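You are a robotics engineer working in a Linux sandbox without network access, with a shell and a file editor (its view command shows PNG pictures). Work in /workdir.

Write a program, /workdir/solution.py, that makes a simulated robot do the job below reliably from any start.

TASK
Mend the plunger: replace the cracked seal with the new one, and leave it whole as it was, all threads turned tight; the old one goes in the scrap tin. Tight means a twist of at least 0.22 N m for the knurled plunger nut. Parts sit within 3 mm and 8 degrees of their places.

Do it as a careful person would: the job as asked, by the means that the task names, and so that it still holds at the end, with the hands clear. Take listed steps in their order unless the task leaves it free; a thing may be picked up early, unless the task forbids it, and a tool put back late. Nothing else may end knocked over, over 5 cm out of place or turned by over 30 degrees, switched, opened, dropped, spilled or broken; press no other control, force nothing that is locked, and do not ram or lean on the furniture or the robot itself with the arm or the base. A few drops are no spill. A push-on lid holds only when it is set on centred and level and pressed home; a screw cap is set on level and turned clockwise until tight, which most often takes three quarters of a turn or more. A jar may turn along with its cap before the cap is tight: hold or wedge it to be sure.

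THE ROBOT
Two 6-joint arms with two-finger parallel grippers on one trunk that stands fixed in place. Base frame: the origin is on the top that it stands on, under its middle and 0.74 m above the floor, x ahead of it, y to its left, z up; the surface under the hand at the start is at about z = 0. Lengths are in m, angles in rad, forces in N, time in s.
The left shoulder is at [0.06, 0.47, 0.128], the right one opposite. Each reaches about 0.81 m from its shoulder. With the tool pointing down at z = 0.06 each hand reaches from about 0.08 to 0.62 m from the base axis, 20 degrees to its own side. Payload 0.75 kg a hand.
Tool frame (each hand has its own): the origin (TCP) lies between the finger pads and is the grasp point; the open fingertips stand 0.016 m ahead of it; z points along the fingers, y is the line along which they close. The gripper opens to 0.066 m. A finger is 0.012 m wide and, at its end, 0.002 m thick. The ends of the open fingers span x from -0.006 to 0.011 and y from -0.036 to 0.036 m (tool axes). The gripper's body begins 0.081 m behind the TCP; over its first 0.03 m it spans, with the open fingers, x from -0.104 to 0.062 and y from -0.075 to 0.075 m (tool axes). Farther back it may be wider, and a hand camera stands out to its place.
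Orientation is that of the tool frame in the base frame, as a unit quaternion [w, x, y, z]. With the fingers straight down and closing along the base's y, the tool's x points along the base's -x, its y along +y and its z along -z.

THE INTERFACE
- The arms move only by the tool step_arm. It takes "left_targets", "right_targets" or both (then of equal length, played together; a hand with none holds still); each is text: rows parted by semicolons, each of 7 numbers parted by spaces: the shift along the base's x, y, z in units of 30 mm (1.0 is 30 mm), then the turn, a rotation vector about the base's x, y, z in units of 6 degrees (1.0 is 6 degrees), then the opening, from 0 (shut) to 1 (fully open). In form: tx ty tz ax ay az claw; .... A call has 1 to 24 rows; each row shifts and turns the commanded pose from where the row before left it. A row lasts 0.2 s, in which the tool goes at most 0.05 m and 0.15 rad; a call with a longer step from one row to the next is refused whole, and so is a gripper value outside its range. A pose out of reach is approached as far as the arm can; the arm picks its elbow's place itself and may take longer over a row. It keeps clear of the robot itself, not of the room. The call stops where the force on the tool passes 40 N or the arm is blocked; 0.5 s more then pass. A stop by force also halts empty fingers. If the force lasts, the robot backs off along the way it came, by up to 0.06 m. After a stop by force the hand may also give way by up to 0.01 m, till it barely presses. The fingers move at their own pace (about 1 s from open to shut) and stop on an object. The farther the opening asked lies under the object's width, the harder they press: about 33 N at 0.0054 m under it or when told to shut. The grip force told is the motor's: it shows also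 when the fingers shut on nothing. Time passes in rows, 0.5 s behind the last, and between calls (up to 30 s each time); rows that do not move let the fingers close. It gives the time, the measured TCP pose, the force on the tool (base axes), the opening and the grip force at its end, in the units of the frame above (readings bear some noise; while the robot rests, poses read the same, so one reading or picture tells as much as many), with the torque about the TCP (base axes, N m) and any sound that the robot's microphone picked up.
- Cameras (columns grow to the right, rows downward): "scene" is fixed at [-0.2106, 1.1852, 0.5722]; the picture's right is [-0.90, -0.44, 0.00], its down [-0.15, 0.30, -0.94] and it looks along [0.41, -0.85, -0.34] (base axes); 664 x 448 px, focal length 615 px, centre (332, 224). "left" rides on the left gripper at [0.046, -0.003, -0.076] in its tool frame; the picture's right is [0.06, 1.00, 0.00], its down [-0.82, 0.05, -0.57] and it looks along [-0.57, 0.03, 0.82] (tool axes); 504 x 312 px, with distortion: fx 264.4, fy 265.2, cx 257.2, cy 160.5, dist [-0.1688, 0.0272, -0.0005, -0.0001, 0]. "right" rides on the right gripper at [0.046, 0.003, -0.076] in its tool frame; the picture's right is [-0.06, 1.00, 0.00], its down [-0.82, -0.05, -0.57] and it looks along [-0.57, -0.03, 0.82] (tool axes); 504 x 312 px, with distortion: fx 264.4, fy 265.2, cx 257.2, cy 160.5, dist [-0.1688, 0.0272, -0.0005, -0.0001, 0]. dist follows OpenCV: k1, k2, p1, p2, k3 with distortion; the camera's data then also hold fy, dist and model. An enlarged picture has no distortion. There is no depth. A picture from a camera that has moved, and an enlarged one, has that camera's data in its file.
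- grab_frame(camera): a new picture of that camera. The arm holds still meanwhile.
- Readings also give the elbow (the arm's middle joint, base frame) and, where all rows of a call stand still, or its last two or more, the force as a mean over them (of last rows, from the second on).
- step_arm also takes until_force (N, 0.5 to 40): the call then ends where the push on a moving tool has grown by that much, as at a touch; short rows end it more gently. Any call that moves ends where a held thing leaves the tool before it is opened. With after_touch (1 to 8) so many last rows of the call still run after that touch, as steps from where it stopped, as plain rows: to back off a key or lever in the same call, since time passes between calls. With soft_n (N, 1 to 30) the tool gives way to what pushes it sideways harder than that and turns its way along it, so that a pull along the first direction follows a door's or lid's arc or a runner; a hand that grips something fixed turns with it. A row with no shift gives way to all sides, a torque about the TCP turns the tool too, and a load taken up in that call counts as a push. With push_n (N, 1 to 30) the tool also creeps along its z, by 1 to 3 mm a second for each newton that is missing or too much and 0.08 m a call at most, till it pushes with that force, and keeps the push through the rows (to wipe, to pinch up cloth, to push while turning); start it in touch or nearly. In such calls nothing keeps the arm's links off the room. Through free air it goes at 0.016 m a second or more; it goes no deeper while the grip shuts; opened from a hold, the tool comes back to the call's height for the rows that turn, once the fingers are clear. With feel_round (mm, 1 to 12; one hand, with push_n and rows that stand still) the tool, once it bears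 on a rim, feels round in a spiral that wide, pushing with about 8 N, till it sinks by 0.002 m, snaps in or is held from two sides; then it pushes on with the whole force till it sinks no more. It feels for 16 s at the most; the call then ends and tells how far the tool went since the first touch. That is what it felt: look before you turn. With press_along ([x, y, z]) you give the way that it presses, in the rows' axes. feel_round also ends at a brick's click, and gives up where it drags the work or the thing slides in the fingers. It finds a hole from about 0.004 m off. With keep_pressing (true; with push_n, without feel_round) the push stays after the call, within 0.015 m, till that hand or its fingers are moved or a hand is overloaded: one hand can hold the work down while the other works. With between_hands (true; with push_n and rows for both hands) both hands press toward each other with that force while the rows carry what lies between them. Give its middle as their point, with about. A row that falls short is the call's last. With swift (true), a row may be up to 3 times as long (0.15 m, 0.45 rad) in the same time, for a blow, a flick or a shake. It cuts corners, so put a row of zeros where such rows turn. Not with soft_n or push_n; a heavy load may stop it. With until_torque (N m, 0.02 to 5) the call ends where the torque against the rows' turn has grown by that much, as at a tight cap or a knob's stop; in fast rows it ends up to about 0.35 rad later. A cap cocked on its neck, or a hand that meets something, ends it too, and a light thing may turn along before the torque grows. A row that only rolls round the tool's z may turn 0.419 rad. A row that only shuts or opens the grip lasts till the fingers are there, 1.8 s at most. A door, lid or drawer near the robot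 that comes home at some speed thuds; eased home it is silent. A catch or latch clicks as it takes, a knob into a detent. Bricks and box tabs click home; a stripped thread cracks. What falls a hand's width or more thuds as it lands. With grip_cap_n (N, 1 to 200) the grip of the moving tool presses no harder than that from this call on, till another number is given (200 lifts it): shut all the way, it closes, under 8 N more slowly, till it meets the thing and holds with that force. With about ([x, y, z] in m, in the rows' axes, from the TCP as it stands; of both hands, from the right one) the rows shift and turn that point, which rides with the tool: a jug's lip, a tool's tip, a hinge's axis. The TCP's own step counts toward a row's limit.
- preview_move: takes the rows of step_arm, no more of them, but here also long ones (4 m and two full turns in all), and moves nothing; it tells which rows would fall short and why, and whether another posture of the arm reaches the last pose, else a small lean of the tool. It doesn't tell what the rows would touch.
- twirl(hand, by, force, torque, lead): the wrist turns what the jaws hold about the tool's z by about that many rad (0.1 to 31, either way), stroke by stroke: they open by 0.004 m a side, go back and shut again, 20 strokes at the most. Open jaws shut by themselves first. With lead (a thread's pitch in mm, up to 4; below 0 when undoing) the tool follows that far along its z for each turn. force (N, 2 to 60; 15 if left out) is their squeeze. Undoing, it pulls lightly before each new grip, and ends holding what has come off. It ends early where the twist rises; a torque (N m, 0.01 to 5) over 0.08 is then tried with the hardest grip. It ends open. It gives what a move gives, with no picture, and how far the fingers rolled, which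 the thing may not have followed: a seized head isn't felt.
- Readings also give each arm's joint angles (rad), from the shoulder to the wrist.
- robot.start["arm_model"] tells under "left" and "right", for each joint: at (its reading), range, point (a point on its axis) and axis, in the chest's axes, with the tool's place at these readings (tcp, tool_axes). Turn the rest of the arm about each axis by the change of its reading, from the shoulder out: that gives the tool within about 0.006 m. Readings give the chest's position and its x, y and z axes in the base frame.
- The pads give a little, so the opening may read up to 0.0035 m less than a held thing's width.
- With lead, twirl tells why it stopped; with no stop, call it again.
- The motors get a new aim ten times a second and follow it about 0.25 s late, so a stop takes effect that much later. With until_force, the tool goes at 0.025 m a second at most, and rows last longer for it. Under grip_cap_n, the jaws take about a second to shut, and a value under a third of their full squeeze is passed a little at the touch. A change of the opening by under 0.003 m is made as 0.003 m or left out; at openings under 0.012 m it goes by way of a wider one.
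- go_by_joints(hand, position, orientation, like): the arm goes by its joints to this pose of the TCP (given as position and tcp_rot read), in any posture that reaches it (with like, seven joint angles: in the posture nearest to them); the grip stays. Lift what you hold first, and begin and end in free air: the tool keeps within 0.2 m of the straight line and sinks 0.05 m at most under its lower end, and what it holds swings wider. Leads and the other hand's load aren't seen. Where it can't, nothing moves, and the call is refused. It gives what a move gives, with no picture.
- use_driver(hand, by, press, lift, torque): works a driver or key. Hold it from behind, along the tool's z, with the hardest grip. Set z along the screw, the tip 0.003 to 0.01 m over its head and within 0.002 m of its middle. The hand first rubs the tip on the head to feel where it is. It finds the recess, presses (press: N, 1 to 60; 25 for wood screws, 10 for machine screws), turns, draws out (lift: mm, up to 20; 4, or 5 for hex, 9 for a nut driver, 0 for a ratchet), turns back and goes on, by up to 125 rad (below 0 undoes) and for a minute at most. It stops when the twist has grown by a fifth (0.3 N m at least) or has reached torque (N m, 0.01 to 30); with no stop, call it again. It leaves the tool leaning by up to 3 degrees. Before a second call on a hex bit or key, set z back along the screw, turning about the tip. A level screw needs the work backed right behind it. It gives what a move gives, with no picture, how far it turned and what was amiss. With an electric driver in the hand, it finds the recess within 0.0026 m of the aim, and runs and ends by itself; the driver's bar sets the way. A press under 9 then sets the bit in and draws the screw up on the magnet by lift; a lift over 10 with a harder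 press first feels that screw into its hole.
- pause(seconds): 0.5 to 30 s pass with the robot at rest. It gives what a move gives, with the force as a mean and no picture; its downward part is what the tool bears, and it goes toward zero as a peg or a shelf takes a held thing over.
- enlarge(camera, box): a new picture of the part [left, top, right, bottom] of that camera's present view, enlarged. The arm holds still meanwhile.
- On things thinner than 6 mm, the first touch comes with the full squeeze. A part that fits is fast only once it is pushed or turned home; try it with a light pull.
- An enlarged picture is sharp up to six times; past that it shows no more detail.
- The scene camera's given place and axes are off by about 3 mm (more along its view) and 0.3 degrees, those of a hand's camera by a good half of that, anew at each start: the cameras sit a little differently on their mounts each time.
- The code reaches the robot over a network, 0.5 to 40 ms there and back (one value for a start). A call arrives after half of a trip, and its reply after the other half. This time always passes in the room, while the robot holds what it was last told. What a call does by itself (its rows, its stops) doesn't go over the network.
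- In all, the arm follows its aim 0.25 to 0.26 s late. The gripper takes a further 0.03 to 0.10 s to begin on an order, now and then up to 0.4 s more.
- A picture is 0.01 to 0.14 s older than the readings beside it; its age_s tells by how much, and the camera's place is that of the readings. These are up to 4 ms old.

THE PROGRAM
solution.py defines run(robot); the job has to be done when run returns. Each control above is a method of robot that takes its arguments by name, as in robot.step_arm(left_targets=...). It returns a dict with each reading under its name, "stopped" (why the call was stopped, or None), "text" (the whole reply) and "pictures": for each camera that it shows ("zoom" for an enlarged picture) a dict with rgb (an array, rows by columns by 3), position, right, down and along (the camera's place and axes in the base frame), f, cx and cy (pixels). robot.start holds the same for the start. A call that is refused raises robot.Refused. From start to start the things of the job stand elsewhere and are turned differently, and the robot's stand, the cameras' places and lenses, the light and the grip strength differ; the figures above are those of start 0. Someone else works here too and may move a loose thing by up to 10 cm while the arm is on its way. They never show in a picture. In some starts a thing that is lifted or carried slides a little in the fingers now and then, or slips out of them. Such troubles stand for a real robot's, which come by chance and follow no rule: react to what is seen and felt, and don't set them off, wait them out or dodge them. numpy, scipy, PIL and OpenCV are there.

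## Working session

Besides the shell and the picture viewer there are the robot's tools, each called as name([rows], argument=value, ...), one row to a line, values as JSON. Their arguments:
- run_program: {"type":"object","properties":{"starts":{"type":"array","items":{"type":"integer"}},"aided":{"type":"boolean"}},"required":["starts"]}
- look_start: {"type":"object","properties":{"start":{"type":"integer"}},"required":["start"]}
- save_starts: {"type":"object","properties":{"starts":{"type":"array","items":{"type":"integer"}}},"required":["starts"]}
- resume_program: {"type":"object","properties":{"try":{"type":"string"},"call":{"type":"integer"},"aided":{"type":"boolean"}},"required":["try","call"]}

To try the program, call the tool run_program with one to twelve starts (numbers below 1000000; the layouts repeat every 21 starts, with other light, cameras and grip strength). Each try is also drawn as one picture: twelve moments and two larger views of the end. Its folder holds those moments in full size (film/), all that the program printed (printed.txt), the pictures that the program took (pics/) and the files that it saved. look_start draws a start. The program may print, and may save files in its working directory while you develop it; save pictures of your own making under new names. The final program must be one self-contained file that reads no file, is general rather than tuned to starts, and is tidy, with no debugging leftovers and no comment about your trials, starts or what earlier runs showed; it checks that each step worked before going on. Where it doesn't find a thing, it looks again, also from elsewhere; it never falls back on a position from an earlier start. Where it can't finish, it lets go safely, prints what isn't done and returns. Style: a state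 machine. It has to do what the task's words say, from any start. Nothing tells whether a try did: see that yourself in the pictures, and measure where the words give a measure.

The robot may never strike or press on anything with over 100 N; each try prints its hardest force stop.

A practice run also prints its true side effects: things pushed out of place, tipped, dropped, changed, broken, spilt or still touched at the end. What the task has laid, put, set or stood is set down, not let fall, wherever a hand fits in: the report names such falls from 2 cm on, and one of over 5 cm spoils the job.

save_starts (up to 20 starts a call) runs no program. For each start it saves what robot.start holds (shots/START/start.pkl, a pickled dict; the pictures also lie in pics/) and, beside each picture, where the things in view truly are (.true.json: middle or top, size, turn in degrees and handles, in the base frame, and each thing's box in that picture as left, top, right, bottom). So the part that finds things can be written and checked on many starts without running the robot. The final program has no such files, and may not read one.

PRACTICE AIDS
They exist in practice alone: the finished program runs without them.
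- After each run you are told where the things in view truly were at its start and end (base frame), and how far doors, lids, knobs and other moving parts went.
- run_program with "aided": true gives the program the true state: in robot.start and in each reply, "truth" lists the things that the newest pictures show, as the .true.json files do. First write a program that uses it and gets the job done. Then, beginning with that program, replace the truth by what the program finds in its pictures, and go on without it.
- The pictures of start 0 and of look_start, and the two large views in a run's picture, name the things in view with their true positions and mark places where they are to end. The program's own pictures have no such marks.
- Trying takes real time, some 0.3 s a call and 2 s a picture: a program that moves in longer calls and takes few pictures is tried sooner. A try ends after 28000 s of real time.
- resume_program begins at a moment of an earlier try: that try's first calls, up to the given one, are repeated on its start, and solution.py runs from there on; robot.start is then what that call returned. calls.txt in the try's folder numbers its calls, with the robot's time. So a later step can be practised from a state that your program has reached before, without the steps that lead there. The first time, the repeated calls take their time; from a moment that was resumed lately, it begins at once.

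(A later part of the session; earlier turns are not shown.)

View /tmp/m6.png

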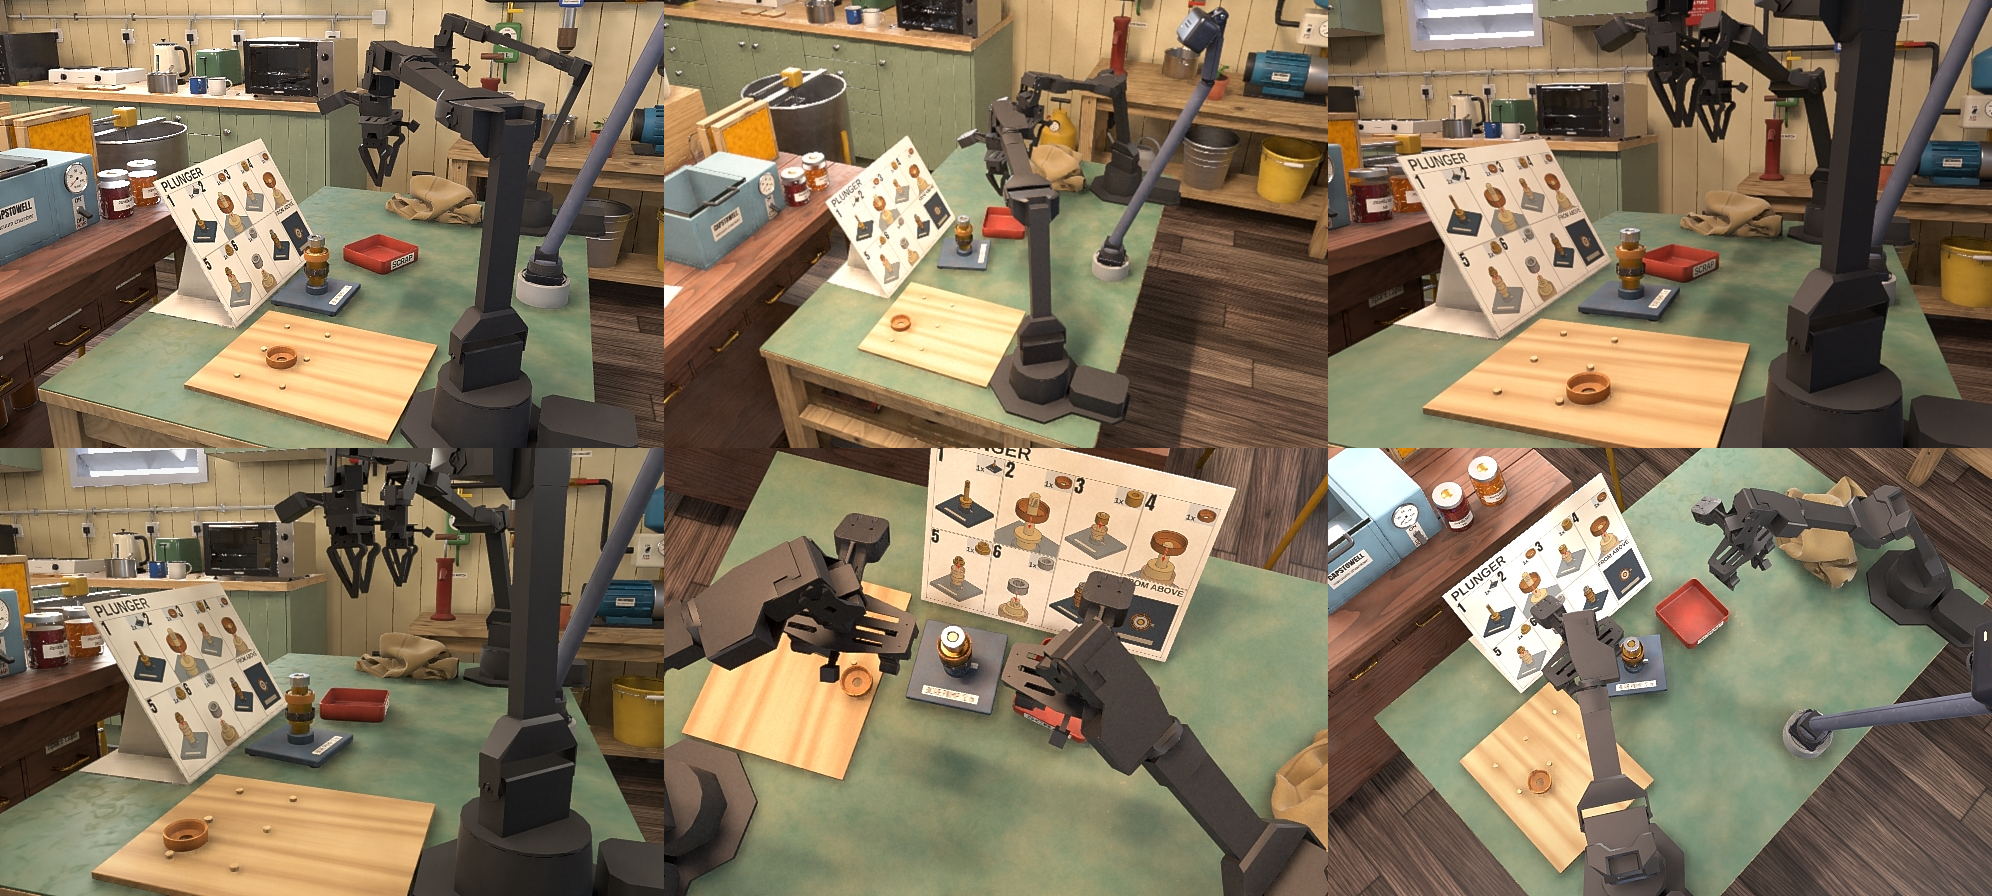

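View /tmp/m12.png

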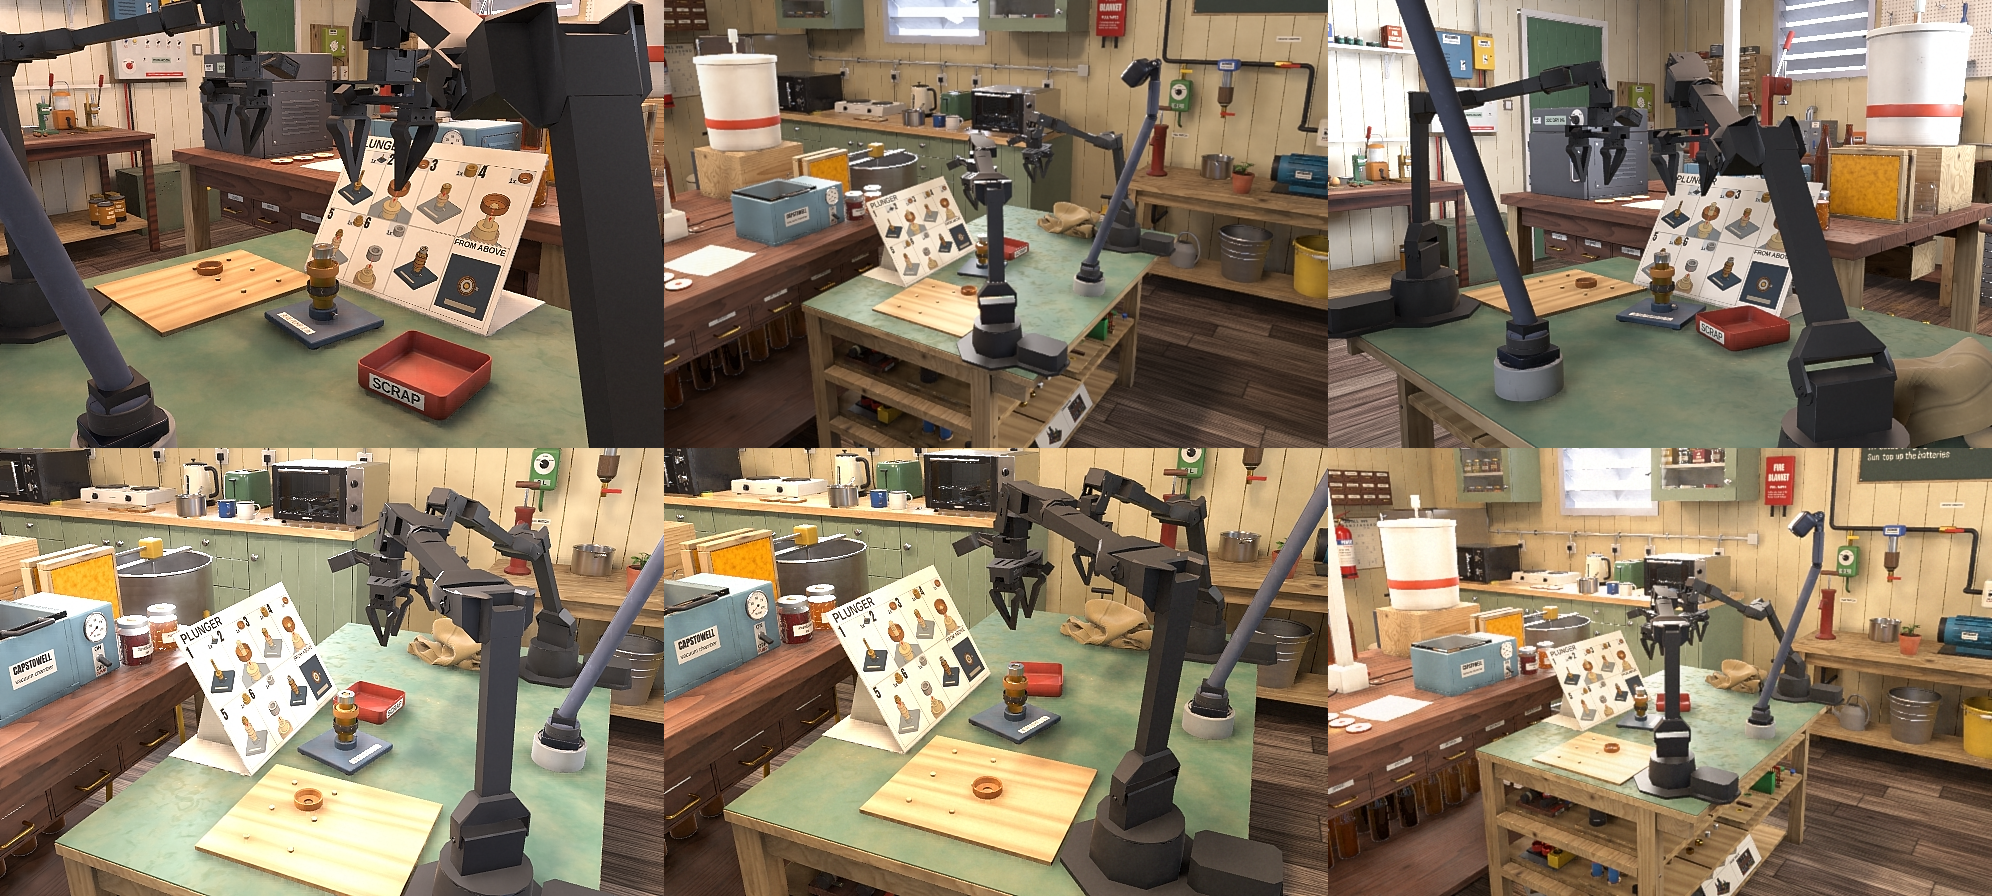

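```bash
cd /workdir; cat > solution.py <<'EOF'
import numpy as np
from PIL import Image
def run(robot):
    print([m for m in dir(robot) if not m.startswith('_')])
    print(robot.start.get('truth'))
    for n,b in dict(pl=[262,225,392,355],pl2=[290,238,360,318],lf=[300,130,560,340],bd=[100,240,320,340],sl=[180,245,250,290]).items():
        r=robot.enlarge(camera='scene',box=b)
        p=r['pictures']['zoom']
        print(n,{k:(v.shape if k=='rgb' else v) for k,v in p.items()}, r['text'])
        Image.fromarray(p['rgb']).save(f'z_{n}.png')
    r=robot.enlarge(camera='left',box=[150,50,300,200])
    p=r['pictures']['zoom']
    print(n,{k:(v.shape if k=='rgb' else v) for k,v in p.items()}, r['text'])
    Image.fromarray(p['rgb']).save(f'z_left.png')
    r=robot.step_arm(right_targets='0 -1 0 0 0 0 1;0 -1 0 0 0 0 1;0 -1 0 0 0 0 1;0 -1 0 0 0 0 1')
    print(r.keys(), r['text'], r['pictures'].keys())
    print(r.get('truth'))
EOF
```

```text
(no output)
```

run_program(starts=[12], aided=true)

```text
start 12: the program ran to its end; ended at 2 s after 7 calls; force stops 0; side effects: none; picture: runs/003_start12/film.png
truly, at the start (base frame, m): plunger stand middle [0.381, 0.123, 0.065], turned -97.0 degrees; seal middle [0.367, 0.441, 0.017], turned -112.0 degrees; brass spacer middle [0.381, 0.123, 0.073], turned -97.0 degrees; seal middle [0.381, 0.123, 0.094], turned -97.0 degrees; brass follower middle [0.381, 0.123, 0.102], turned -97.0 degrees; knurled plunger nut middle [0.381, 0.123, 0.123], turned -97.0 degrees; cracked seal middle [0.381, 0.123, 0.064], turned -97.0 degrees; scrap tin top [0.353, -0.104, 0.004], turned -84.0 degrees; scrap tin middle [0.353, -0.104, 0.018], turned -84.0 degrees; plunger parts board middle [0.333, 0.39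, 0.008], turned -90.0 degrees; plunger leaflet middle [0.617, 0.125, 0.133], turned -89.0 degrees
truly, at the end (base frame, m): plunger stand middle [0.381, 0.123, 0.065], turned -97.0 degrees; seal middle [0.367, 0.441, 0.017], turned -112.0 degrees; brass spacer middle [0.381, 0.123, 0.073], turned -97.0 degrees; seal middle [0.381, 0.123, 0.094], turned -97.0 degrees; brass follower middle [0.381, 0.123, 0.102], turned -97.0 degrees; knurled plunger nut middle [0.381, 0.123, 0.123], turned -97.0 degrees; cracked seal middle [0.381, 0.123, 0.064], turned -97.0 degrees; scrap tin top [0.353, -0.104, 0.004], turned -84.0 degrees; scrap tin middle [0.353, -0.104, 0.018], turned -84.0 degrees; plunger parts board middle [0.333, 0.39, 0.008], turned -90.0 degrees; plunger leaflet middle [0.617, 0.125, 0.133], turned -89.0 degrees; brown shorts middle [0.311, -0.482, 0.032], its own corners (two of the hem, then the upper outer ends) [[0.268, -0.443, 0.001], [0.288, -0.55, 0.001], [0.316, -0.561, 0.023], [0.225, -0.45, 0.001]], the middle of its top edge [0.325, -0.562, 0.051], 21% lying open
0.066
left_finger_force: 0.1
left_joint angles: [0.663, -0.047, 0.0, 1.431, 0.0, 1.766, 0.663]
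left_elbow: [0.096, 0.4419, 0.4297]
right_position: [0.2805, -0.1979, 0.2829]
right_tcp_rot: [-0.01, -0.001, 1.0, -0.01]
right_contact_force: [7.6, 12.1, 8.0]
right_wrist_torque: [-0.32, 0.2, -0.02]
right_finger_gap: 0.066
right_finger_force: 0.0
right_joint angles: [0.888, 0.005, 0.0, 1.382, 0.005, 1.784, 0.887]
right_elbow: [0.0979, -0.4229, 0.4281]
right joints allow a turn about the tool's z of: [2.094, -3.84]
chest position: [0.0001, 0.0, 0.1281]
chest axes: [[1.0, 0.0, 0.0], [0.0, 1.0, 0.0], [0.0, 0.0, 1.0]] dict_keys([])
[{'name': 'plunger stand', 'centre': [0.381, 0.123, 0.065], 'size': [0.14, 0.14, 0.129], 'yaw': -97.0, 'tilt': 0, 'foot_top_z': [0.0, 0.129]}, {'name': 'seal', 'centre': [0.367, 0.441, 0.017], 'size': [0.051, 0.051, 0.016], 'yaw': -112.0, 'tilt': 0, 'foot_top_z': [0.009, 0.025]}, {'name': 'brass spacer', 'centre': [0.381, 0.123, 0.073], 'size': [0.04, 0.04, 0.026], 'yaw': -97.0, 'tilt': 0, 'foot_top_z': [0.06, 0.086]}, {'name': 'seal', 'centre': [0.381, 0.123, 0.094], 'size': [0.051, 0.051, 0.016], 'yaw': -97.0, 'tilt': 0, 'foot_top_z': [0.086, 0.102]}, {'name': 'brass follower', 'centre': [0.381, 0.123, 0.102], 'size': [0.04, 0.04, 0.025], 'yaw': -97.0, 'tilt': 0, 'foot_top_z': [0.09, 0.115]}, {'name': 'knurled plunger nut', 'centre': [0.381, 0.123, 0.123], 'size': [0.034, 0.034, 0.016], 'yaw': -97.0, 'tilt': 0, 'foot_top_z': [0.115, 0.131]}, {'name': 'cracked seal', 'centre': [0.381, 0.123, 0.064], 'size': [0.051, 0.051, 0.016], 'yaw': -97.0, 'tilt': 0, 'foot_top_z': [0.056, 0.072]}, {'name': 'scrap tin', 'top': [0.353, -0.104, 0.004], 'size': [0.124, 0.124], 'yaw': -84.0}, {'name': 'scrap tin', 'centre': [0.353, -0.104, 0.018], 'size': [0.13, 0.13, 0.035], 'yaw': -84.0, 'tilt': 0, 'foot_top_z': [0.0, 0.035]}, {'name': 'plunger parts board', 'centre':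 [0.333, 0.39, 0.008], 'size': [0.27, 0.33, 0.015], 'yaw': -90.0, 'tilt': 0, 'foot_top_z': [0.0, 0.015]}, {'name': 'plunger leaflet', 'centre': [0.617, 0.125, 0.133], 'size': [0.42, 0.193, 0.265], 'yaw': -89.0, 'tilt': 0, 'foot_top_z': [0.0, 0.265]}, {'name': 'brown shorts', 'centre': [0.311, -0.482, 0.032], 'corners': [[0.175, -0.379, 0.061], [0.231, -0.603, 0.029], [0.454, -0.542, 0.003], [0.442, -0.431, 0.009]], 'top_z': 0.103, 'own_corners': [[0.268, -0.443, 0.001], [0.288, -0.55, 0.001], [0.316, -0.561, 0.023], [0.225, -0.45, 0.001]], 'lies_open': 0.21, 'neck': [0.325, -0.562, 0.051]}]
```

```bash
cd /workdir; ls -R runs/003_start12 | head -50; cut -c1-600 runs/003_start12/printed.txt | grep -v '^left_\|^right_\|^chest' | head -20; cat runs/003_start12/calls.txt
```

```text
runs/003_start12:
calls.txt
film
film.png
pics
printed.txt
solution.py
z_bd.png
z_left.png
z_lf.png
z_pl.png
z_pl2.png
z_sl.png

runs/003_start12/film:
00_0s.png
01_0s.png
02_0s.png
03_0s.png
04_0s.png
05_0s.png
06_2s.png
07_2s.png
08_2s.png
09_2s.png
10_2s.png
11_2s.png

runs/003_start12/pics:
000_left.json
000_left.png
000_right.json
000_right.png
000_scene.json
000_scene.png
001_zoom.json
001_zoom.png
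002_zoom.json
002_zoom.png
003_zoom.json
003_zoom.png
004_zoom.json
004_zoom.png
005_zoom.json
005_zoom.png
006_zoom.json
006_zoom.png
['Refused', 'start']
[{'name': 'plunger stand', 'centre': [0.381, 0.123, 0.065], 'size': [0.14, 0.14, 0.129], 'yaw': -97.0, 'tilt': 0, 'foot_top_z': [0.0, 0.129]}, {'name': 'seal', 'centre': [0.367, 0.441, 0.017], 'size': [0.051, 0.051, 0.016], 'yaw': -112.0, 'tilt': 0, 'foot_top_z': [0.009, 0.025]}, {'name': 'brass spacer', 'centre': [0.381, 0.123, 0.073], 'size': [0.04, 0.04, 0.026], 'yaw': -97.0, 'tilt': 0, 'foot_top_z': [0.06, 0.086]}, {'name': 'seal', 'centre': [0.381, 0.123, 0.094], 'size': [0.051, 0.051, 0.016], 'yaw': -97.0, 'tilt': 0, 'foot_top_z': [0.086, 0.102]}, {'name': 'brass follower', 'centre': [0.
pl {'position': array([-0.1914, -0.5132,  0.398 ]), 'right': array([ 0.733 , -0.6803,  0.    ]), 'down': array([-0.178 , -0.1918, -0.9652]), 'along': array([ 0.6566,  0.7074, -0.2617]), 'f': 1981.0, 'cx': 349.2, 'cy': -3.4, 'age_s': 0.022, 'rgb': (448, 664, 3)} 3.45 times; it has an f, cx and cy of its own
pl2 {'position': array([-0.1914, -0.5132,  0.398 ]), 'right': array([ 0.733 , -0.6803,  0.    ]), 'down': array([-0.178 , -0.1918, -0.9652]), 'along': array([ 0.6566,  0.7074, -0.2617]), 'f': 3219.1, 'cx': 371.2, 'cy': -78.4, 'age_s': 0.035, 'rgb': (448, 664, 3)} 5.60 times; it has an f, cx and cy of its own
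lf {'position': array([-0.1914, -0.5132,  0.398 ]), 'right': array([ 0.733 , -0.6803,  0.    ]), 'down': array([-0.178 , -0.1918, -0.9652]), 'along': array([ 0.6566,  0.7074, -0.2617]), 'f': 1226.3, 'cx': 122.9, 'cy': 200.5, 'age_s': 0.024, 'rgb': (448, 664, 3)} 2.13 times; it has an f, cx and cy of its own
bd {'position': array([-0.1914, -0.5132,  0.398 ]), 'right': array([ 0.733 , -0.6803,  0.    ]), 'down': array([-0.178 , -0.1918, -0.9652]), 'along': array([ 0.6566,  0.7074, -0.2617]), 'f': 1735.0, 'cx': 700.2, 'cy': 24.8, 'age_s': 0.027, 'rgb': (448, 664, 3)} 3.02 times; it has an f, cx and cy of its own
sl {'position': array([-0.1914, -0.5132,  0.398 ]), 'right': array([ 0.733 , -0.6803,  0.    ]), 'down': array([-0.178 , -0.1918, -0.9652]), 'along': array([ 0.6566,  0.7074, -0.2617]), 'f': 5452.8, 'cx': 1441.8, 'cy': -188.6, 'age_s': 0.04, 'rgb': (448, 664, 3)} 9.49 times; it has an f, cx and cy of its own
sl {'position': array([0.2812, 0.2582, 0.3624]), 'right': array([-0.0603,  0.9982,  0.0072]), 'down': array([0.8201, 0.0453, 0.5704]), 'along': array([ 0.569 ,  0.0404, -0.8214]), 'f': 523.2, 'cx': 320.9, 'cy': 231.8, 'age_s': 0.027, 'rgb': (313, 504, 3)} 1.98 times; it has an f, cx and cy of its own
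dict_keys(['stopped', 'text', 'time_s', 'left_position', 'left_tcp_rot', 'left_contact_force', 'left_wrist_torque', 'left_finger_gap', 'left_finger_force', 'left_joint angles', 'left_elbow', 'right_position', 'right_tcp_rot', 'right_contact_force', 'right_wrist_torque', 'right_finger_gap', 'right_finger_force', 'right_joint angles', 'right_elbow', "right joints allow a turn about the tool's z of", 'chest position', 'chest axes', 'truth', 'pictures']) time_s: 2.4
right joints allow a turn about the tool's z of: [2.094, -3.84]
[{'name': 'plunger stand', 'centre': [0.381, 0.123, 0.065], 'size': [0.14, 0.14, 0.129], 'yaw': -97.0, 'tilt': 0, 'foot_top_z': [0.0, 0.129]}, {'name': 'seal', 'centre': [0.367, 0.441, 0.017], 'size': [0.051, 0.051, 0.016], 'yaw': -112.0, 'tilt': 0, 'foot_top_z': [0.009, 0.025]}, {'name': 'brass spacer', 'centre': [0.381, 0.123, 0.073], 'size': [0.04, 0.04, 0.026], 'yaw': -97.0, 'tilt': 0, 'foot_top_z': [0.06, 0.086]}, {'name': 'seal', 'centre': [0.381, 0.123, 0.094], 'size': [0.051, 0.051, 0.016], 'yaw': -97.0, 'tilt': 0, 'foot_top_z': [0.086, 0.102]}, {'name': 'brass follower', 'centre': [0.
1 0.0 s enlarge
2 0.2 s enlarge
3 0.4 s enlarge
4 0.6 s enlarge
5 0.8 s enlarge
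6 1.0 s enlarge
7 2.4 s step_arm
```

View /workdir/runs/003_start12/z_pl2.png

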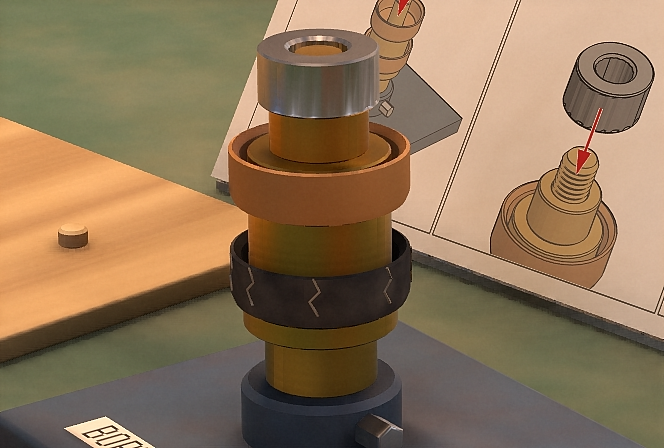

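View /workdir/runs/003_start12/z_lf.png

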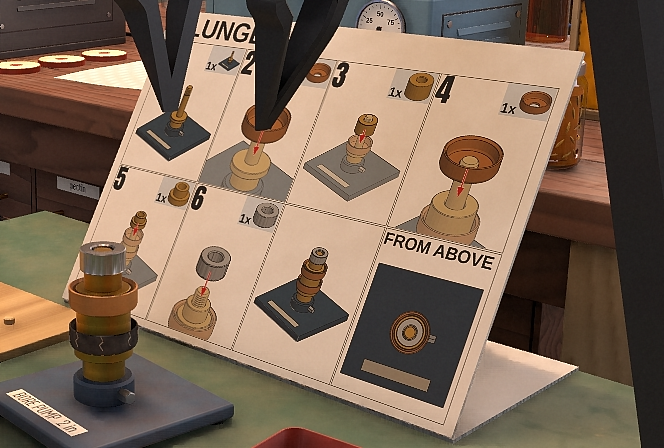

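```bash
cd /workdir/runs/003_start12; python3 -c "
from PIL import Image
W=Image.new('RGB',(664*2,448))
W.paste(Image.open('z_bd.png'),(0,0));W.paste(Image.open('z_sl.png'),(664,0));W.save('/tmp/a.png')
"
cd /workdir; python3 -c "
from PIL import Image
W=Image.new('RGB',(504*4,312*3))
for j,i in enumerate([0,1,2,3,4,5,6,8,10,13,15,20]): W.paste(Image.open(f'shots/{i}/pics/000_left.png'),((j%4)*504,(j//4)*312))
W.save('/tmp/b.png')
"
```

```text
(no output)
```

View /tmp/a.png

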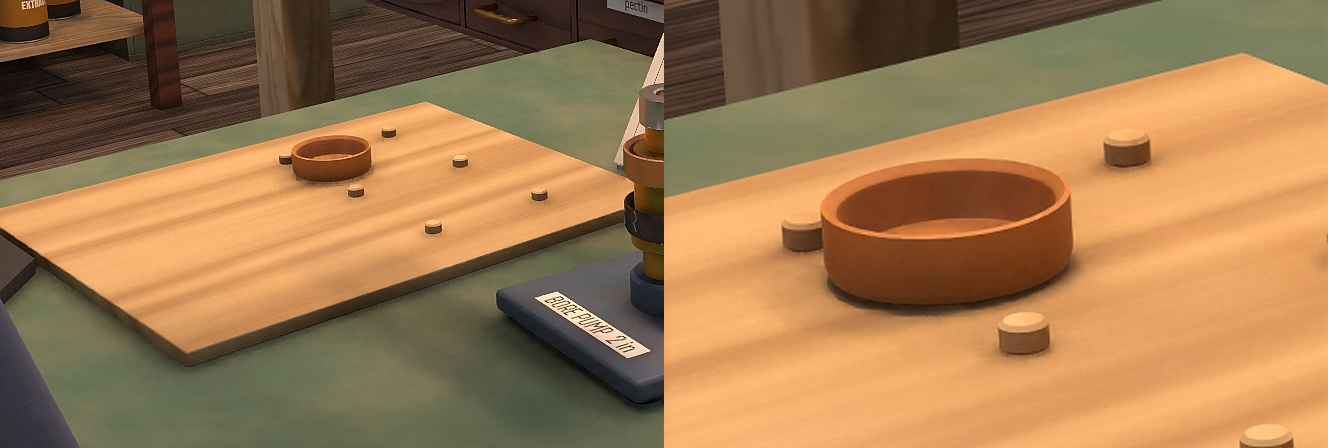

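View /tmp/b.png

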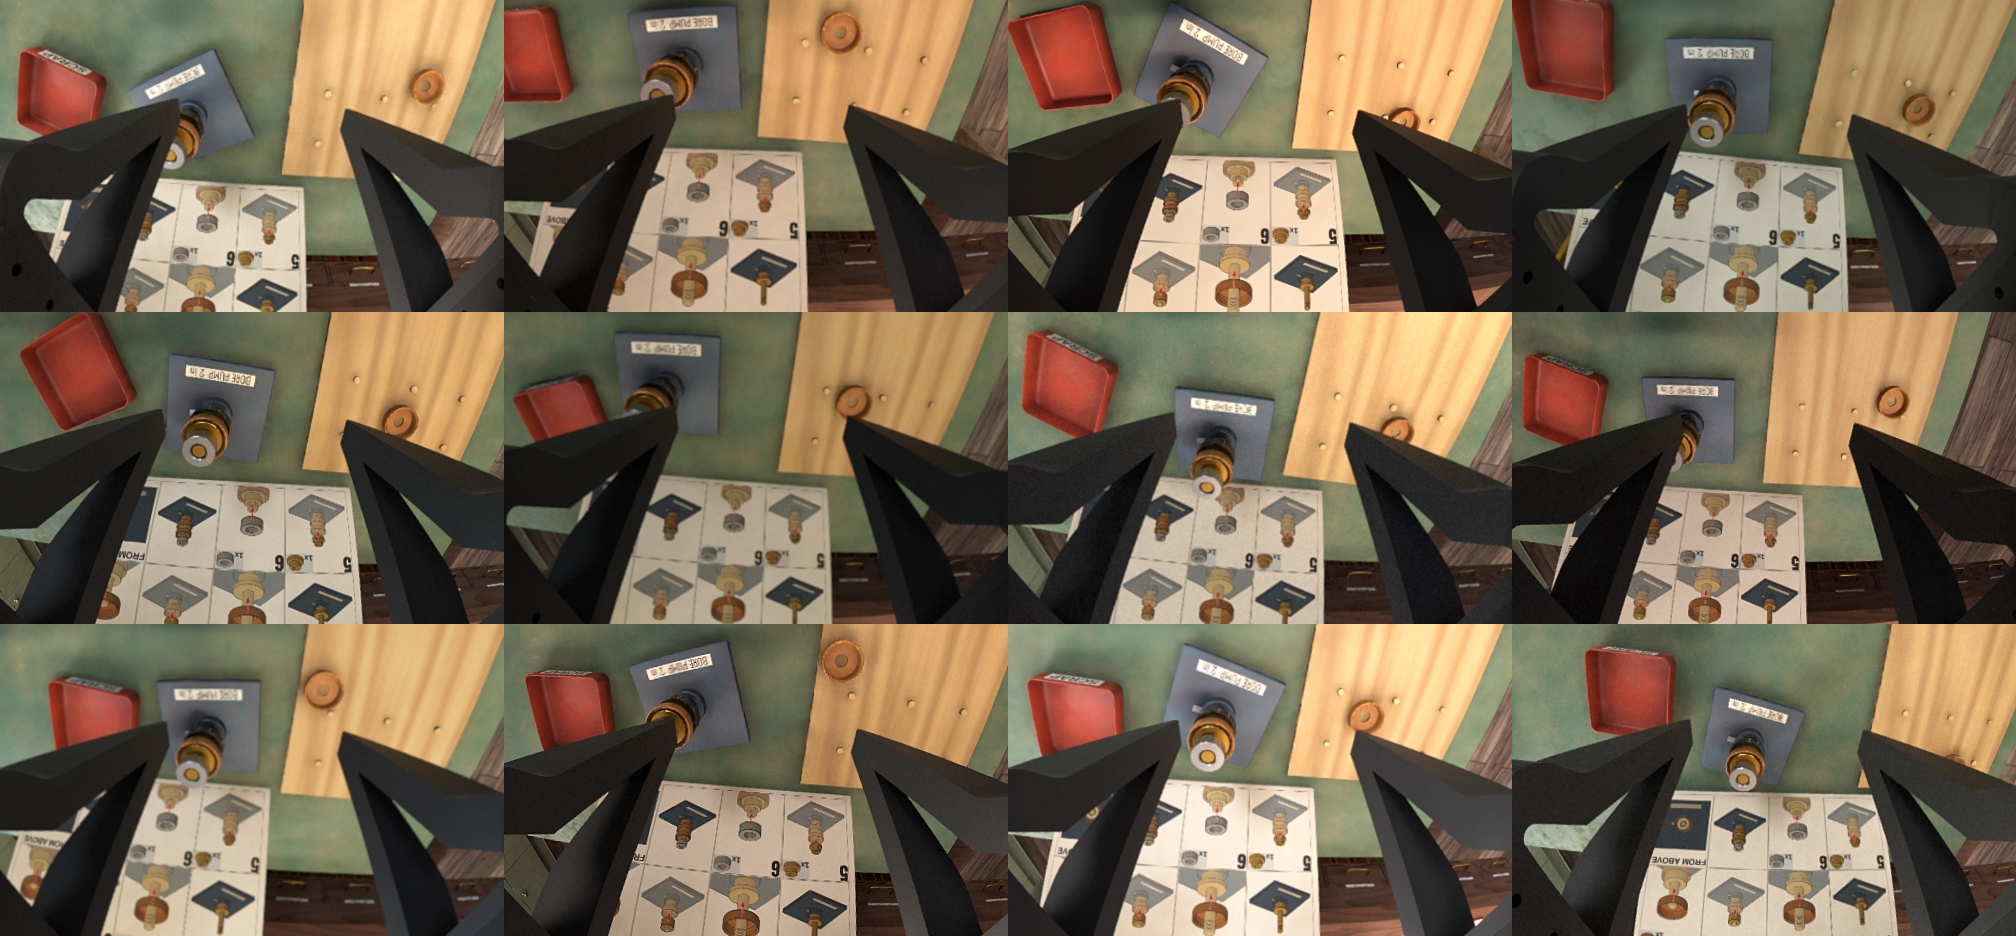

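```bash
mkdir -p /workdir/dev; cd /workdir; cat > dev/exp1.py <<'EOF'
import numpy as np, pickle
from scipy.spatial.transform import Rotation as Rot
np.set_printoptions(precision=2,suppress=True,linewidth=200)
DOWN=Rot.from_quat([0,1,0,0])
def pose(r,h='left'):
    q=r[h+'_tcp_rot']
    return np.array(r[h+'_position']),Rot.from_quat([q[1],q[2],q[3],q[0]])
def run(robot):
    log=[]
    p0,R0=pose(robot.start)
    st=dict(p=p0.copy(),R=R0)
    def go(p=None,R=None,op=1,n=None,tag='',hold=0):
        p=st['p'] if p is None else np.array(p); R=st['R'] if R is None else R
        d=p-st['p']; w=(R*st['R'].inv()).as_rotvec()
        if n is None: n=int(max(1,np.ceil(np.linalg.norm(d)/0.02),np.ceil(np.linalg.norm(w)/0.1)))
        row=' '.join(f'{v:.5f}' for v in [*(d/n/0.03),*(np.degrees(w)/n/6),op])
        r=robot.step_arm(left_targets=';'.join([row]*n+[f'0 0 0 0 0 0 {op}']*hold))
        st['p']=p;st['R']=R
        pm,Rm=pose(r)
        print(tag,'t',r['time_s'],'cmd',p*1000,'err',(pm-p)*1000,'rot',np.degrees((Rm*R.inv()).as_rotvec()),'F',r['left_contact_force'],r['stopped'])
        log.append(('move',r,p,R.as_quat()))
        return r
    def pic():
        r=robot.grab_frame(camera='left'); log.append(('pic',r)); return r
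    robot.step_arm(right_targets=';'.join(['-0.1 -1 0 0 0 0 1']*5))
    S=np.array([t for t in robot.start['truth'] if t['name']=='plunger stand'][0]['centre'])
    S[2]=0
    for i in range(2): go(tag='still')
    go(S+[-0.04,0,0.25],DOWN,tag='over');r=pic();print(r.keys(),r['text'])
    for i in range(2): go(tag='still')
    go(S+[0,0,0.25]);pic()
    go(S+[0,0,0.20]);pic()
    go(S+[-0.04,0,0.20]);pic()
    go(S+[0,0,0.20]);pic()
    go(S+[0,0.04,0.20]);pic()
    go(S+[0,0,0.20]);pic()
    go(S+[0,0,0.175]);pic()
    for ax in range(3):
        for s in [1]*6+[-1]*12+[1]*6:
            d=np.zeros(3);d[ax]=s*0.001
            go(st['p']+d,tag=f'ax{ax}')
        pic()
    go(S+[0,0,0.20]);
    for yaw in [-60,-30,30,60,0]:
        go(R=Rot.from_euler('z',yaw,degrees=True)*DOWN,tag=f'yaw{yaw}');pic()
    for op in [0.5,0,1]:
        r=go(op=op,tag='op');print(r['left_finger_gap']);pic()
    pickle.dump(log,open('log.pkl','wb'))
EOF
cp dev/exp1.py solution.py
```

```text
(no output)
```

run_program(starts=[12], aided=true)

```text
start 12: the program ran to its end; ended at 85 s after 113 calls; force stops 0; side effects: none; picture: runs/004_start12/film.png
truly, at the start (base frame, m): plunger stand middle [0.381, 0.123, 0.065], turned -97.0 degrees; seal middle [0.367, 0.441, 0.017], turned -112.0 degrees; brass spacer middle [0.381, 0.123, 0.073], turned -97.0 degrees; seal middle [0.381, 0.123, 0.094], turned -97.0 degrees; brass follower middle [0.381, 0.123, 0.102], turned -97.0 degrees; knurled plunger nut middle [0.381, 0.123, 0.123], turned -97.0 degrees; cracked seal middle [0.381, 0.123, 0.064], turned -97.0 degrees; scrap tin top [0.353, -0.104, 0.004], turned -84.0 degrees; scrap tin middle [0.353, -0.104, 0.018], turned -84.0 degrees; plunger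 parts board middle [0.333, 0.39, 0.008], turned -90.0 degrees; plunger leaflet middle [0.617, 0.125, 0.133], turned -89.0 degrees
truly, at the end (base frame, m): plunger stand middle [0.381, 0.123, 0.065], turned -97.0 degrees; seal middle [0.367, 0.441, 0.017], turned -112.0 degrees; brass spacer middle [0.381, 0.123, 0.073], turned -97.0 degrees; seal middle [0.381, 0.123, 0.094], turned -97.0 degrees; brass follower middle [0.381, 0.123, 0.102], turned -97.0 degrees; knurled plunger nut middle [0.381, 0.123, 0.123], turned -97.0 degrees; cracked seal middle [0.381, 0.123, 0.064], turned -97.0 degrees; scrap tin top [0.353, -0.104, 0.004], turned -84.0 degrees; plunger leaflet middle [0.617, 0.125, 0.133], turned -89.0 degrees; scrap tin middle [0.353, -0.104, 0.018], turned -84.0 degrees; plunger parts board middle [0.333, 0.39, 0.008], turned -90.0 degrees; brown shorts middle [0.311, -0.482, 0.032], its own corners (two of the hem, then the upper outer ends) [[0.268, -0.443, 0.001], [0.288, -0.55, 0.001], [0.316, -0.561, 0.023], [0.225, -0.45, 0.001]], the middle of its top edge [0.325, -0.562, 0.051], 21% lying open
6.9 cmd [381. 123. 178.] err [-1.6 -0.4 -5.8] rot [0.57 0.34 0.  ] F [4.6, -5.9, 4.4] None
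ax2 t 57.6 cmd [381. 123. 177.] err [-1.6 -0.4 -4.8] rot [0.57 0.34 0.  ] F [4.8, -6.6, 2.6] None
ax2 t 58.4 cmd [381. 123. 176.] err [-1.5 -0.3 -4.6] rot [0.46 0.23 0.  ] F [8.5, -9.3, 6.5] None
ax2 t 59.1 cmd [381. 123. 175.] err [-1.4 -0.4 -3.8] rot [0.46 0.23 0.  ] F [7.9, -9.0, 6.3] None
ax2 t 59.9 cmd [381. 123. 174.] err [-1.8 -0.1 -5.3] rot [0.57 0.34 0.  ] F [9.4, -10.8, 5.9] None
ax2 t 60.6 cmd [381. 123. 173.] err [-1.7  0.2 -5.4] rot [0.46 0.34 0.  ] F [8.9, -9.5, 5.3] None
ax2 t 61.4 cmd [381. 123. 172.] err [-1.5 -0.1 -5.1] rot [0.46 0.23 0.  ] F [8.3, -9.6, 6.0] None
ax2 t 62.1 cmd [381. 123. 171.] err [-1.4 -0.2 -4.2] rot [0.34 0.23 0.  ] F [7.4, -9.8, 6.1] None
ax2 t 62.8 cmd [381. 123. 170.] err [-1.3 -0.2 -3.9] rot [0.34 0.11 0.  ] F [7.7, -9.4, 6.3] None
ax2 t 63.6 cmd [381. 123. 169.] err [-1.1 -0.4 -3.2] rot [0.34 0.11 0.  ] F [8.0, -9.6, 5.9] None
ax2 t 64.3 cmd [381. 123. 170.] err [-1.1 -0.3 -4.3] rot [0.46 0.11 0.  ] F [3.8, -4.3, 4.1] None
ax2 t 65.1 cmd [381. 123. 171.] err [-1.1 -0.2 -5.4] rot [0.46 0.11 0.  ] F [1.0, -2.7, -0.1] None
ax2 t 65.8 cmd [381. 123. 172.] err [-1.3  0.  -6.4] rot [0.46 0.23 0.  ] F [-2.3, 1.9, -2.4] None
ax2 t 66.6 cmd [381. 123. 173.] err [-1.9  0.3 -7.1] rot [0.46 0.34 0.  ] F [-3.2, 3.6, -3.7] None
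ax2 t 67.3 cmd [381. 123. 174.] err [-2.3  0.9 -8. ] rot [0.69 0.34 0.  ] F [-8.4, 6.9, -6.6] None
ax2 t 68.0 cmd [381. 123. 175.] err [-2.2  0.9 -7.9] rot [0.69 0.34 0.  ] F [-8.7, 9.1, -7.9] None
 t 69.0 cmd [381. 123. 200.] err [-2.   0.6 -8.8] rot [0.69 0.34 0.  ] F [-8.5, 9.4, -8.1] None
yaw-60 t 71.8 cmd [381. 123. 200.] err [-1.9  0.3 -5.3] rot [0.05 0.77 0.41] F [-11.0, 11.4, -8.8] None
yaw-30 t 73.5 cmd [381. 123. 200.] err [-1.   0.4 -5. ] rot [ 0.15  0.55 -0.38] F [7.0, -7.2, 6.4] None
yaw30 t 76.3 cmd [381. 123. 200.] err [-1.1  0.4 -5. ] rot [ 0.75 -0.15 -0.2 ] F [2.7, -3.3, 2.6] None
yaw60 t 78.3 cmd [381. 123. 200.] err [-2.   1.7 -2.3] rot [ 1.24 -0.08 -0.41] F [-13.3, 15.0, -8.7] None
yaw0 t 81.1 cmd [381. 123. 200.] err [-1.6 -1.4 -3.7] rot [ 0.34 -0.11  0.  ] F [8.3, -9.6, 7.2] None
op t 82.3 cmd [381. 123. 200.] err [-1.9 -1.  -3.8] rot [ 0.46  0.   -0.11] F [-1.8, 1.2, -1.4] None
0.033
op t 83.5 cmd [381. 123. 200.] err [-1.8 -1.1 -3.9] rot [ 0.46  0.   -0.11] F [5.3, -5.9, 4.9] None
0.0
op t 85.0 cmd [381. 123. 200.] err [-1.9 -0.8 -4. ] rot [ 0.46  0.11 -0.11] F [-4.8, 4.1, -3.6] None
0.066
```

```bash
cd /workdir; grep -v '^left_\|^right_\|^chest' runs/004_start12/printed.txt | cut -c1-200 | head -64 | sed 's/ None//'; python3 -c "
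import pickle
from PIL import Image
L=pickle.load(open('runs/004_start12/log.pkl','rb'))
P=[l[1] for l in L if l[0]=='pic']
W=Image.new('RGB',(504*4,312*3))
for j,i in enumerate([0,1,2,3,5,7,11,12,14,15,16,17]): W.paste(Image.fromarray(P[i]['pictures']['left']['rgb']),((j%4)*504,(j//4)*312))
W.save('/tmp/b.png')
"
```

```text
still t 2.3 cmd [327.  262.3 286.3] err [ 0.1 -0.1 -0.2] rot [0. 0. 0.] F [2.4, -2.0, 3.8]
still t 3.0 cmd [327.  262.3 286.3] err [ 0.1 -0.1 -0.2] rot [0. 0. 0.] F [3.0, -2.0, 3.1]
over t 5.4 cmd [341. 123. 250.] err [-0.9  1.6 -0.1] rot [ 0.   -0.11  0.  ] F [-11.3, 14.7, -11.1]
dict_keys(['stopped', 'text', 'taken', 'truth', 'pictures']) taken
still t 6.2 cmd [341. 123. 250.] err [-0.7  1.2  0. ] rot [ 0.   -0.11  0.  ] F [-11.2, 15.0, -10.5]
still t 6.9 cmd [341. 123. 250.] err [-0.7  1.1  0.1] rot [ 0.   -0.23  0.  ] F [-10.7, 15.1, -10.0]
 t 7.8 cmd [381. 123. 250.] err [-2.6  0.8 -0.6] rot [ 0.   -0.11  0.  ] F [-14.4, 16.5, -11.1]
 t 9.0 cmd [381. 123. 200.] err [  0.3  -1.8 -12.7] rot [1.15 1.03 0.  ] F [16.1, -15.9, 7.2]
 t 10.0 cmd [341. 123. 200.] err [  2.1  -2.1 -12.9] rot [1.26 0.8  0.  ] F [13.2, -15.9, 6.1]
 t 11.0 cmd [381. 123. 200.] err [-3.8  1.1 -1.1] rot [ 0.   -0.11  0.  ] F [-14.1, 15.3, -8.6]
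 t 12.3 cmd [381. 163. 200.] err [ -0.4  -2.3 -11.5] rot [1.15 1.03 0.  ] F [14.5, -15.5, 5.7]
 t 13.4 cmd [381. 123. 200.] err [-1.   3.1 -0.7] rot [ 0.   -0.23  0.  ] F [-13.1, 15.8, -7.4]
 t 14.4 cmd [381. 123. 175.] err [0.4 1.2 3.6] rot [-0.23 -0.34  0.  ] F [5.3, -2.0, 7.0]
ax0 t 15.2 cmd [382. 123. 175.] err [-0.9  1.3  2.8] rot [-0.23 -0.34  0.  ] F [-1.1, 1.1, 2.1]
ax0 t 16.0 cmd [383. 123. 175.] err [-1.9  1.3  2.6] rot [-0.23 -0.34  0.  ] F [-1.9, 1.3, 2.5]
ax0 t 16.7 cmd [384. 123. 175.] err [-2.5  0.9  1.2] rot [-0.11 -0.23  0.  ] F [-6.2, 7.1, -0.6]
ax0 t 17.4 cmd [385. 123. 175.] err [-3.1  0.8 -0.3] rot [ 0.11 -0.11  0.  ] F [-13.2, 12.8, -5.9]
ax0 t 18.2 cmd [386. 123. 175.] err [-3.8  0.8 -0.5] rot [ 0.11 -0.11  0.  ] F [-13.2, 13.6, -7.0]
ax0 t 18.9 cmd [387. 123. 175.] err [-3.2  0.4 -0.8] rot [ 0.   -0.11  0.  ] F [-14.1, 14.2, -6.8]
ax0 t 19.7 cmd [386. 123. 175.] err [-2.   0.3 -0.7] rot [ 0.   -0.11  0.  ] F [-2.5, 1.8, 1.2]
ax0 t 20.4 cmd [385. 123. 175.] err [-1.   0.4 -0.8] rot [ 0.   -0.11  0.  ] F [5.2, -4.5, 5.7]
ax0 t 21.2 cmd [384. 123. 175.] err [ 0.   0.4 -1. ] rot [ 0.11 -0.11  0.  ] F [4.4, -4.7, 5.4]
ax0 t 21.9 cmd [383. 123. 175.] err [ 0.5  0.9 -2.5] rot [0.23 0.   0.  ] F [6.4, -6.2, 4.7]
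ax0 t 22.6 cmd [382. 123. 175.] err [ 0.4  0.6 -3.5] rot [0.34 0.11 0.  ] F [8.8, -8.4, 5.7]
ax0 t 23.4 cmd [381. 123. 175.] err [ 0.   0.4 -4.9] rot [0.46 0.11 0.  ] F [9.8, -9.3, 6.1]
ax0 t 24.1 cmd [380. 123. 175.] err [ 0.5  1.1 -6.3] rot [0.57 0.34 0.  ] F [10.6, -10.7, 6.2]
ax0 t 24.9 cmd [379. 123. 175.] err [ 0.4  0.7 -7.3] rot [0.69 0.46 0.  ] F [11.5, -11.1, 6.0]
ax0 t 25.6 cmd [378. 123. 175.] err [ 0.4  0.4 -8.4] rot [0.8  0.46 0.  ] F [11.8, -11.5, 5.7]
ax0 t 26.4 cmd [377. 123. 175.] err [ 0.9  0.6 -9.3] rot [0.92 0.57 0.  ] F [12.4, -12.7, 5.7]
ax0 t 27.1 cmd [376. 123. 175.] err [ 1.1  0.3 -9.7] rot [0.92 0.57 0.  ] F [11.7, -13.1, 5.2]
ax0 t 27.9 cmd [375. 123. 175.] err [  0.3   0.4 -12.8] rot [1.15 0.92 0.  ] F [14.6, -14.2, 4.7]
ax0 t 28.6 cmd [376. 123. 175.] err [ -0.8   0.4 -12.8] rot [1.15 0.92 0.  ] F [10.6, -10.1, 1.9]
ax0 t 29.3 cmd [377. 123. 175.] err [ -1.8   0.4 -12.7] rot [1.15 0.8  0.  ] F [-0.7, -0.2, -4.3]
ax0 t 30.1 cmd [378. 123. 175.] err [ -2.7   0.4 -12.5] rot [1.15 0.8  0.  ] F [2.1, -3.5, -1.7]
ax0 t 30.8 cmd [379. 123. 175.] err [ -3.2   0.9 -12.1] rot [1.15 0.8  0.  ] F [-5.2, 4.1, -6.0]
ax0 t 31.6 cmd [380. 123. 175.] err [ -3.    0.6 -10.1] rot [0.92 0.57 0.  ] F [-8.4, 7.6, -7.3]
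ax0 t 32.3 cmd [381. 123. 175.] err [-3.1  0.5 -8.1] rot [0.69 0.46 0.  ] F [-9.4, 8.2, -8.4]
ax1 t 33.1 cmd [381. 124. 175.] err [-2.7 -0.3 -7.9] rot [0.69 0.46 0.  ] F [-1.6, -0.6, -3.0]
ax1 t 33.8 cmd [381. 125. 175.] err [-2.3 -0.9 -8. ] rot [0.69 0.46 0.  ] F [7.6, -8.8, 3.2]
ax1 t 34.6 cmd [381. 126. 175.] err [-2.  -1.6 -8. ] rot [0.69 0.46 0.  ] F [7.9, -9.3, 3.6]
ax1 t 35.3 cmd [381. 127. 175.] err [-2.  -2.4 -7.9] rot [0.69 0.46 0.  ] F [9.1, -11.8, 4.1]
ax1 t 36.1 cmd [381. 128. 175.] err [-1.2 -2.  -8.4] rot [0.8  0.46 0.  ] F [8.0, -9.2, 3.5]
ax1 t 36.8 cmd [381. 129. 175.] err [-1.2 -2.5 -9.5] rot [0.92 0.57 0.  ] F [11.8, -13.2, 4.5]
ax1 t 37.5 cmd [381. 128. 175.] err [ -1.5  -1.  -10. ] rot [1.03 0.69 0.  ] F [7.4, -8.4, 1.8]
ax1 t 38.3 cmd [381. 127. 175.] err [-1.6  0.1 -9.9] rot [0.92 0.69 0.  ] F [1.1, -1.1, -2.2]
ax1 t 39.0 cmd [381. 126. 175.] err [-1.5  1.  -9.8] rot [0.92 0.69 0.  ] F [3.1, -2.7, -0.6]
ax1 t 39.8 cmd [381. 125. 175.] err [-1.5  1.9 -9.5] rot [0.92 0.57 0.  ] F [-6.5, 8.0, -7.4]
ax1 t 40.5 cmd [381. 124. 175.] err [-1.7  2.3 -8.8] rot [0.8  0.57 0.  ] F [-7.4, 8.6, -7.4]
ax1 t 41.3 cmd [381. 123. 175.] err [-1.8  2.5 -8.4] rot [0.8  0.46 0.  ] F [-7.6, 8.3, -7.4]
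ax1 t 42.0 cmd [381. 122. 175.] err [-1.8  2.2 -6.7] rot [0.57 0.34 0.  ] F [-9.5, 10.6, -7.6]
ax1 t 42.8 cmd [381. 121. 175.] err [-1.7  2.2 -4.4] rot [0.34 0.23 0.  ] F [-10.5, 11.9, -7.1]
ax1 t 43.5 cmd [381. 120. 175.] err [-1.7  2.3 -3.1] rot [0.34 0.   0.  ] F [-11.3, 12.5, -7.2]
ax1 t 44.2 cmd [381. 119. 175.] err [-1.6  3.2 -2.9] rot [0.34 0.   0.  ] F [-9.0, 10.2, -5.9]
ax1 t 45.0 cmd [381. 118. 175.] err [-1.3  3.3 -1.1] rot [ 0.11 -0.11  0.  ] F [-13.2, 14.4, -7.2]
ax1 t 45.7 cmd [381. 117. 175.] err [-1.2  3.  -0.7] rot [ 0.11 -0.23  0.  ] F [-12.8, 14.2, -7.7]
ax1 t 46.5 cmd [381. 118. 175.] err [-1.4  1.7 -0.6] rot [ 0.   -0.23  0.  ] F [-10.6, 13.1, -6.6]
ax1 t 47.2 cmd [381. 119. 175.] err [-1.3  0.6 -0.6] rot [ 0.   -0.23  0.  ] F [-2.6, 3.1, 0.3]
ax1 t 48.0 cmd [381. 120. 175.] err [-1.4 -0.4 -0.7] rot [ 0.11 -0.23  0.  ] F [0.9, -1.3, 1.7]
ax1 t 48.7 cmd [381. 121. 175.] err [-1.4 -1.3 -0.8] rot [ 0.11 -0.11  0.  ] F [2.2, -1.8, 3.1]
ax1 t 49.4 cmd [381. 122. 175.] err [-1.6 -1.4 -2.1] rot [0.23 0.   0.  ] F [5.9, -8.6, 5.2]
ax1 t 50.2 cmd [381. 123. 175.] err [-2.  -1.5 -3.7] rot [0.46 0.11 0.  ] F [7.2, -9.3, 5.8]
ax2 t 51.0 cmd [381. 123. 176.] err [-1.8 -1.2 -5. ] rot [0.46 0.23 0.  ] F [5.1, -6.9, 2.9]
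ax2 t 51.7 cmd [381. 123. 177.] err [-1.8 -1.1 -6. ] rot [0.46 0.23 0.  ] F [2.3, -4.2, 1.8]
ax2 t 52.4 cmd [381. 123. 178.] err [-1.4 -0.9 -7. ] rot [0.46 0.23 0.  ] F [-0.1, -1.3, -1.3]
```

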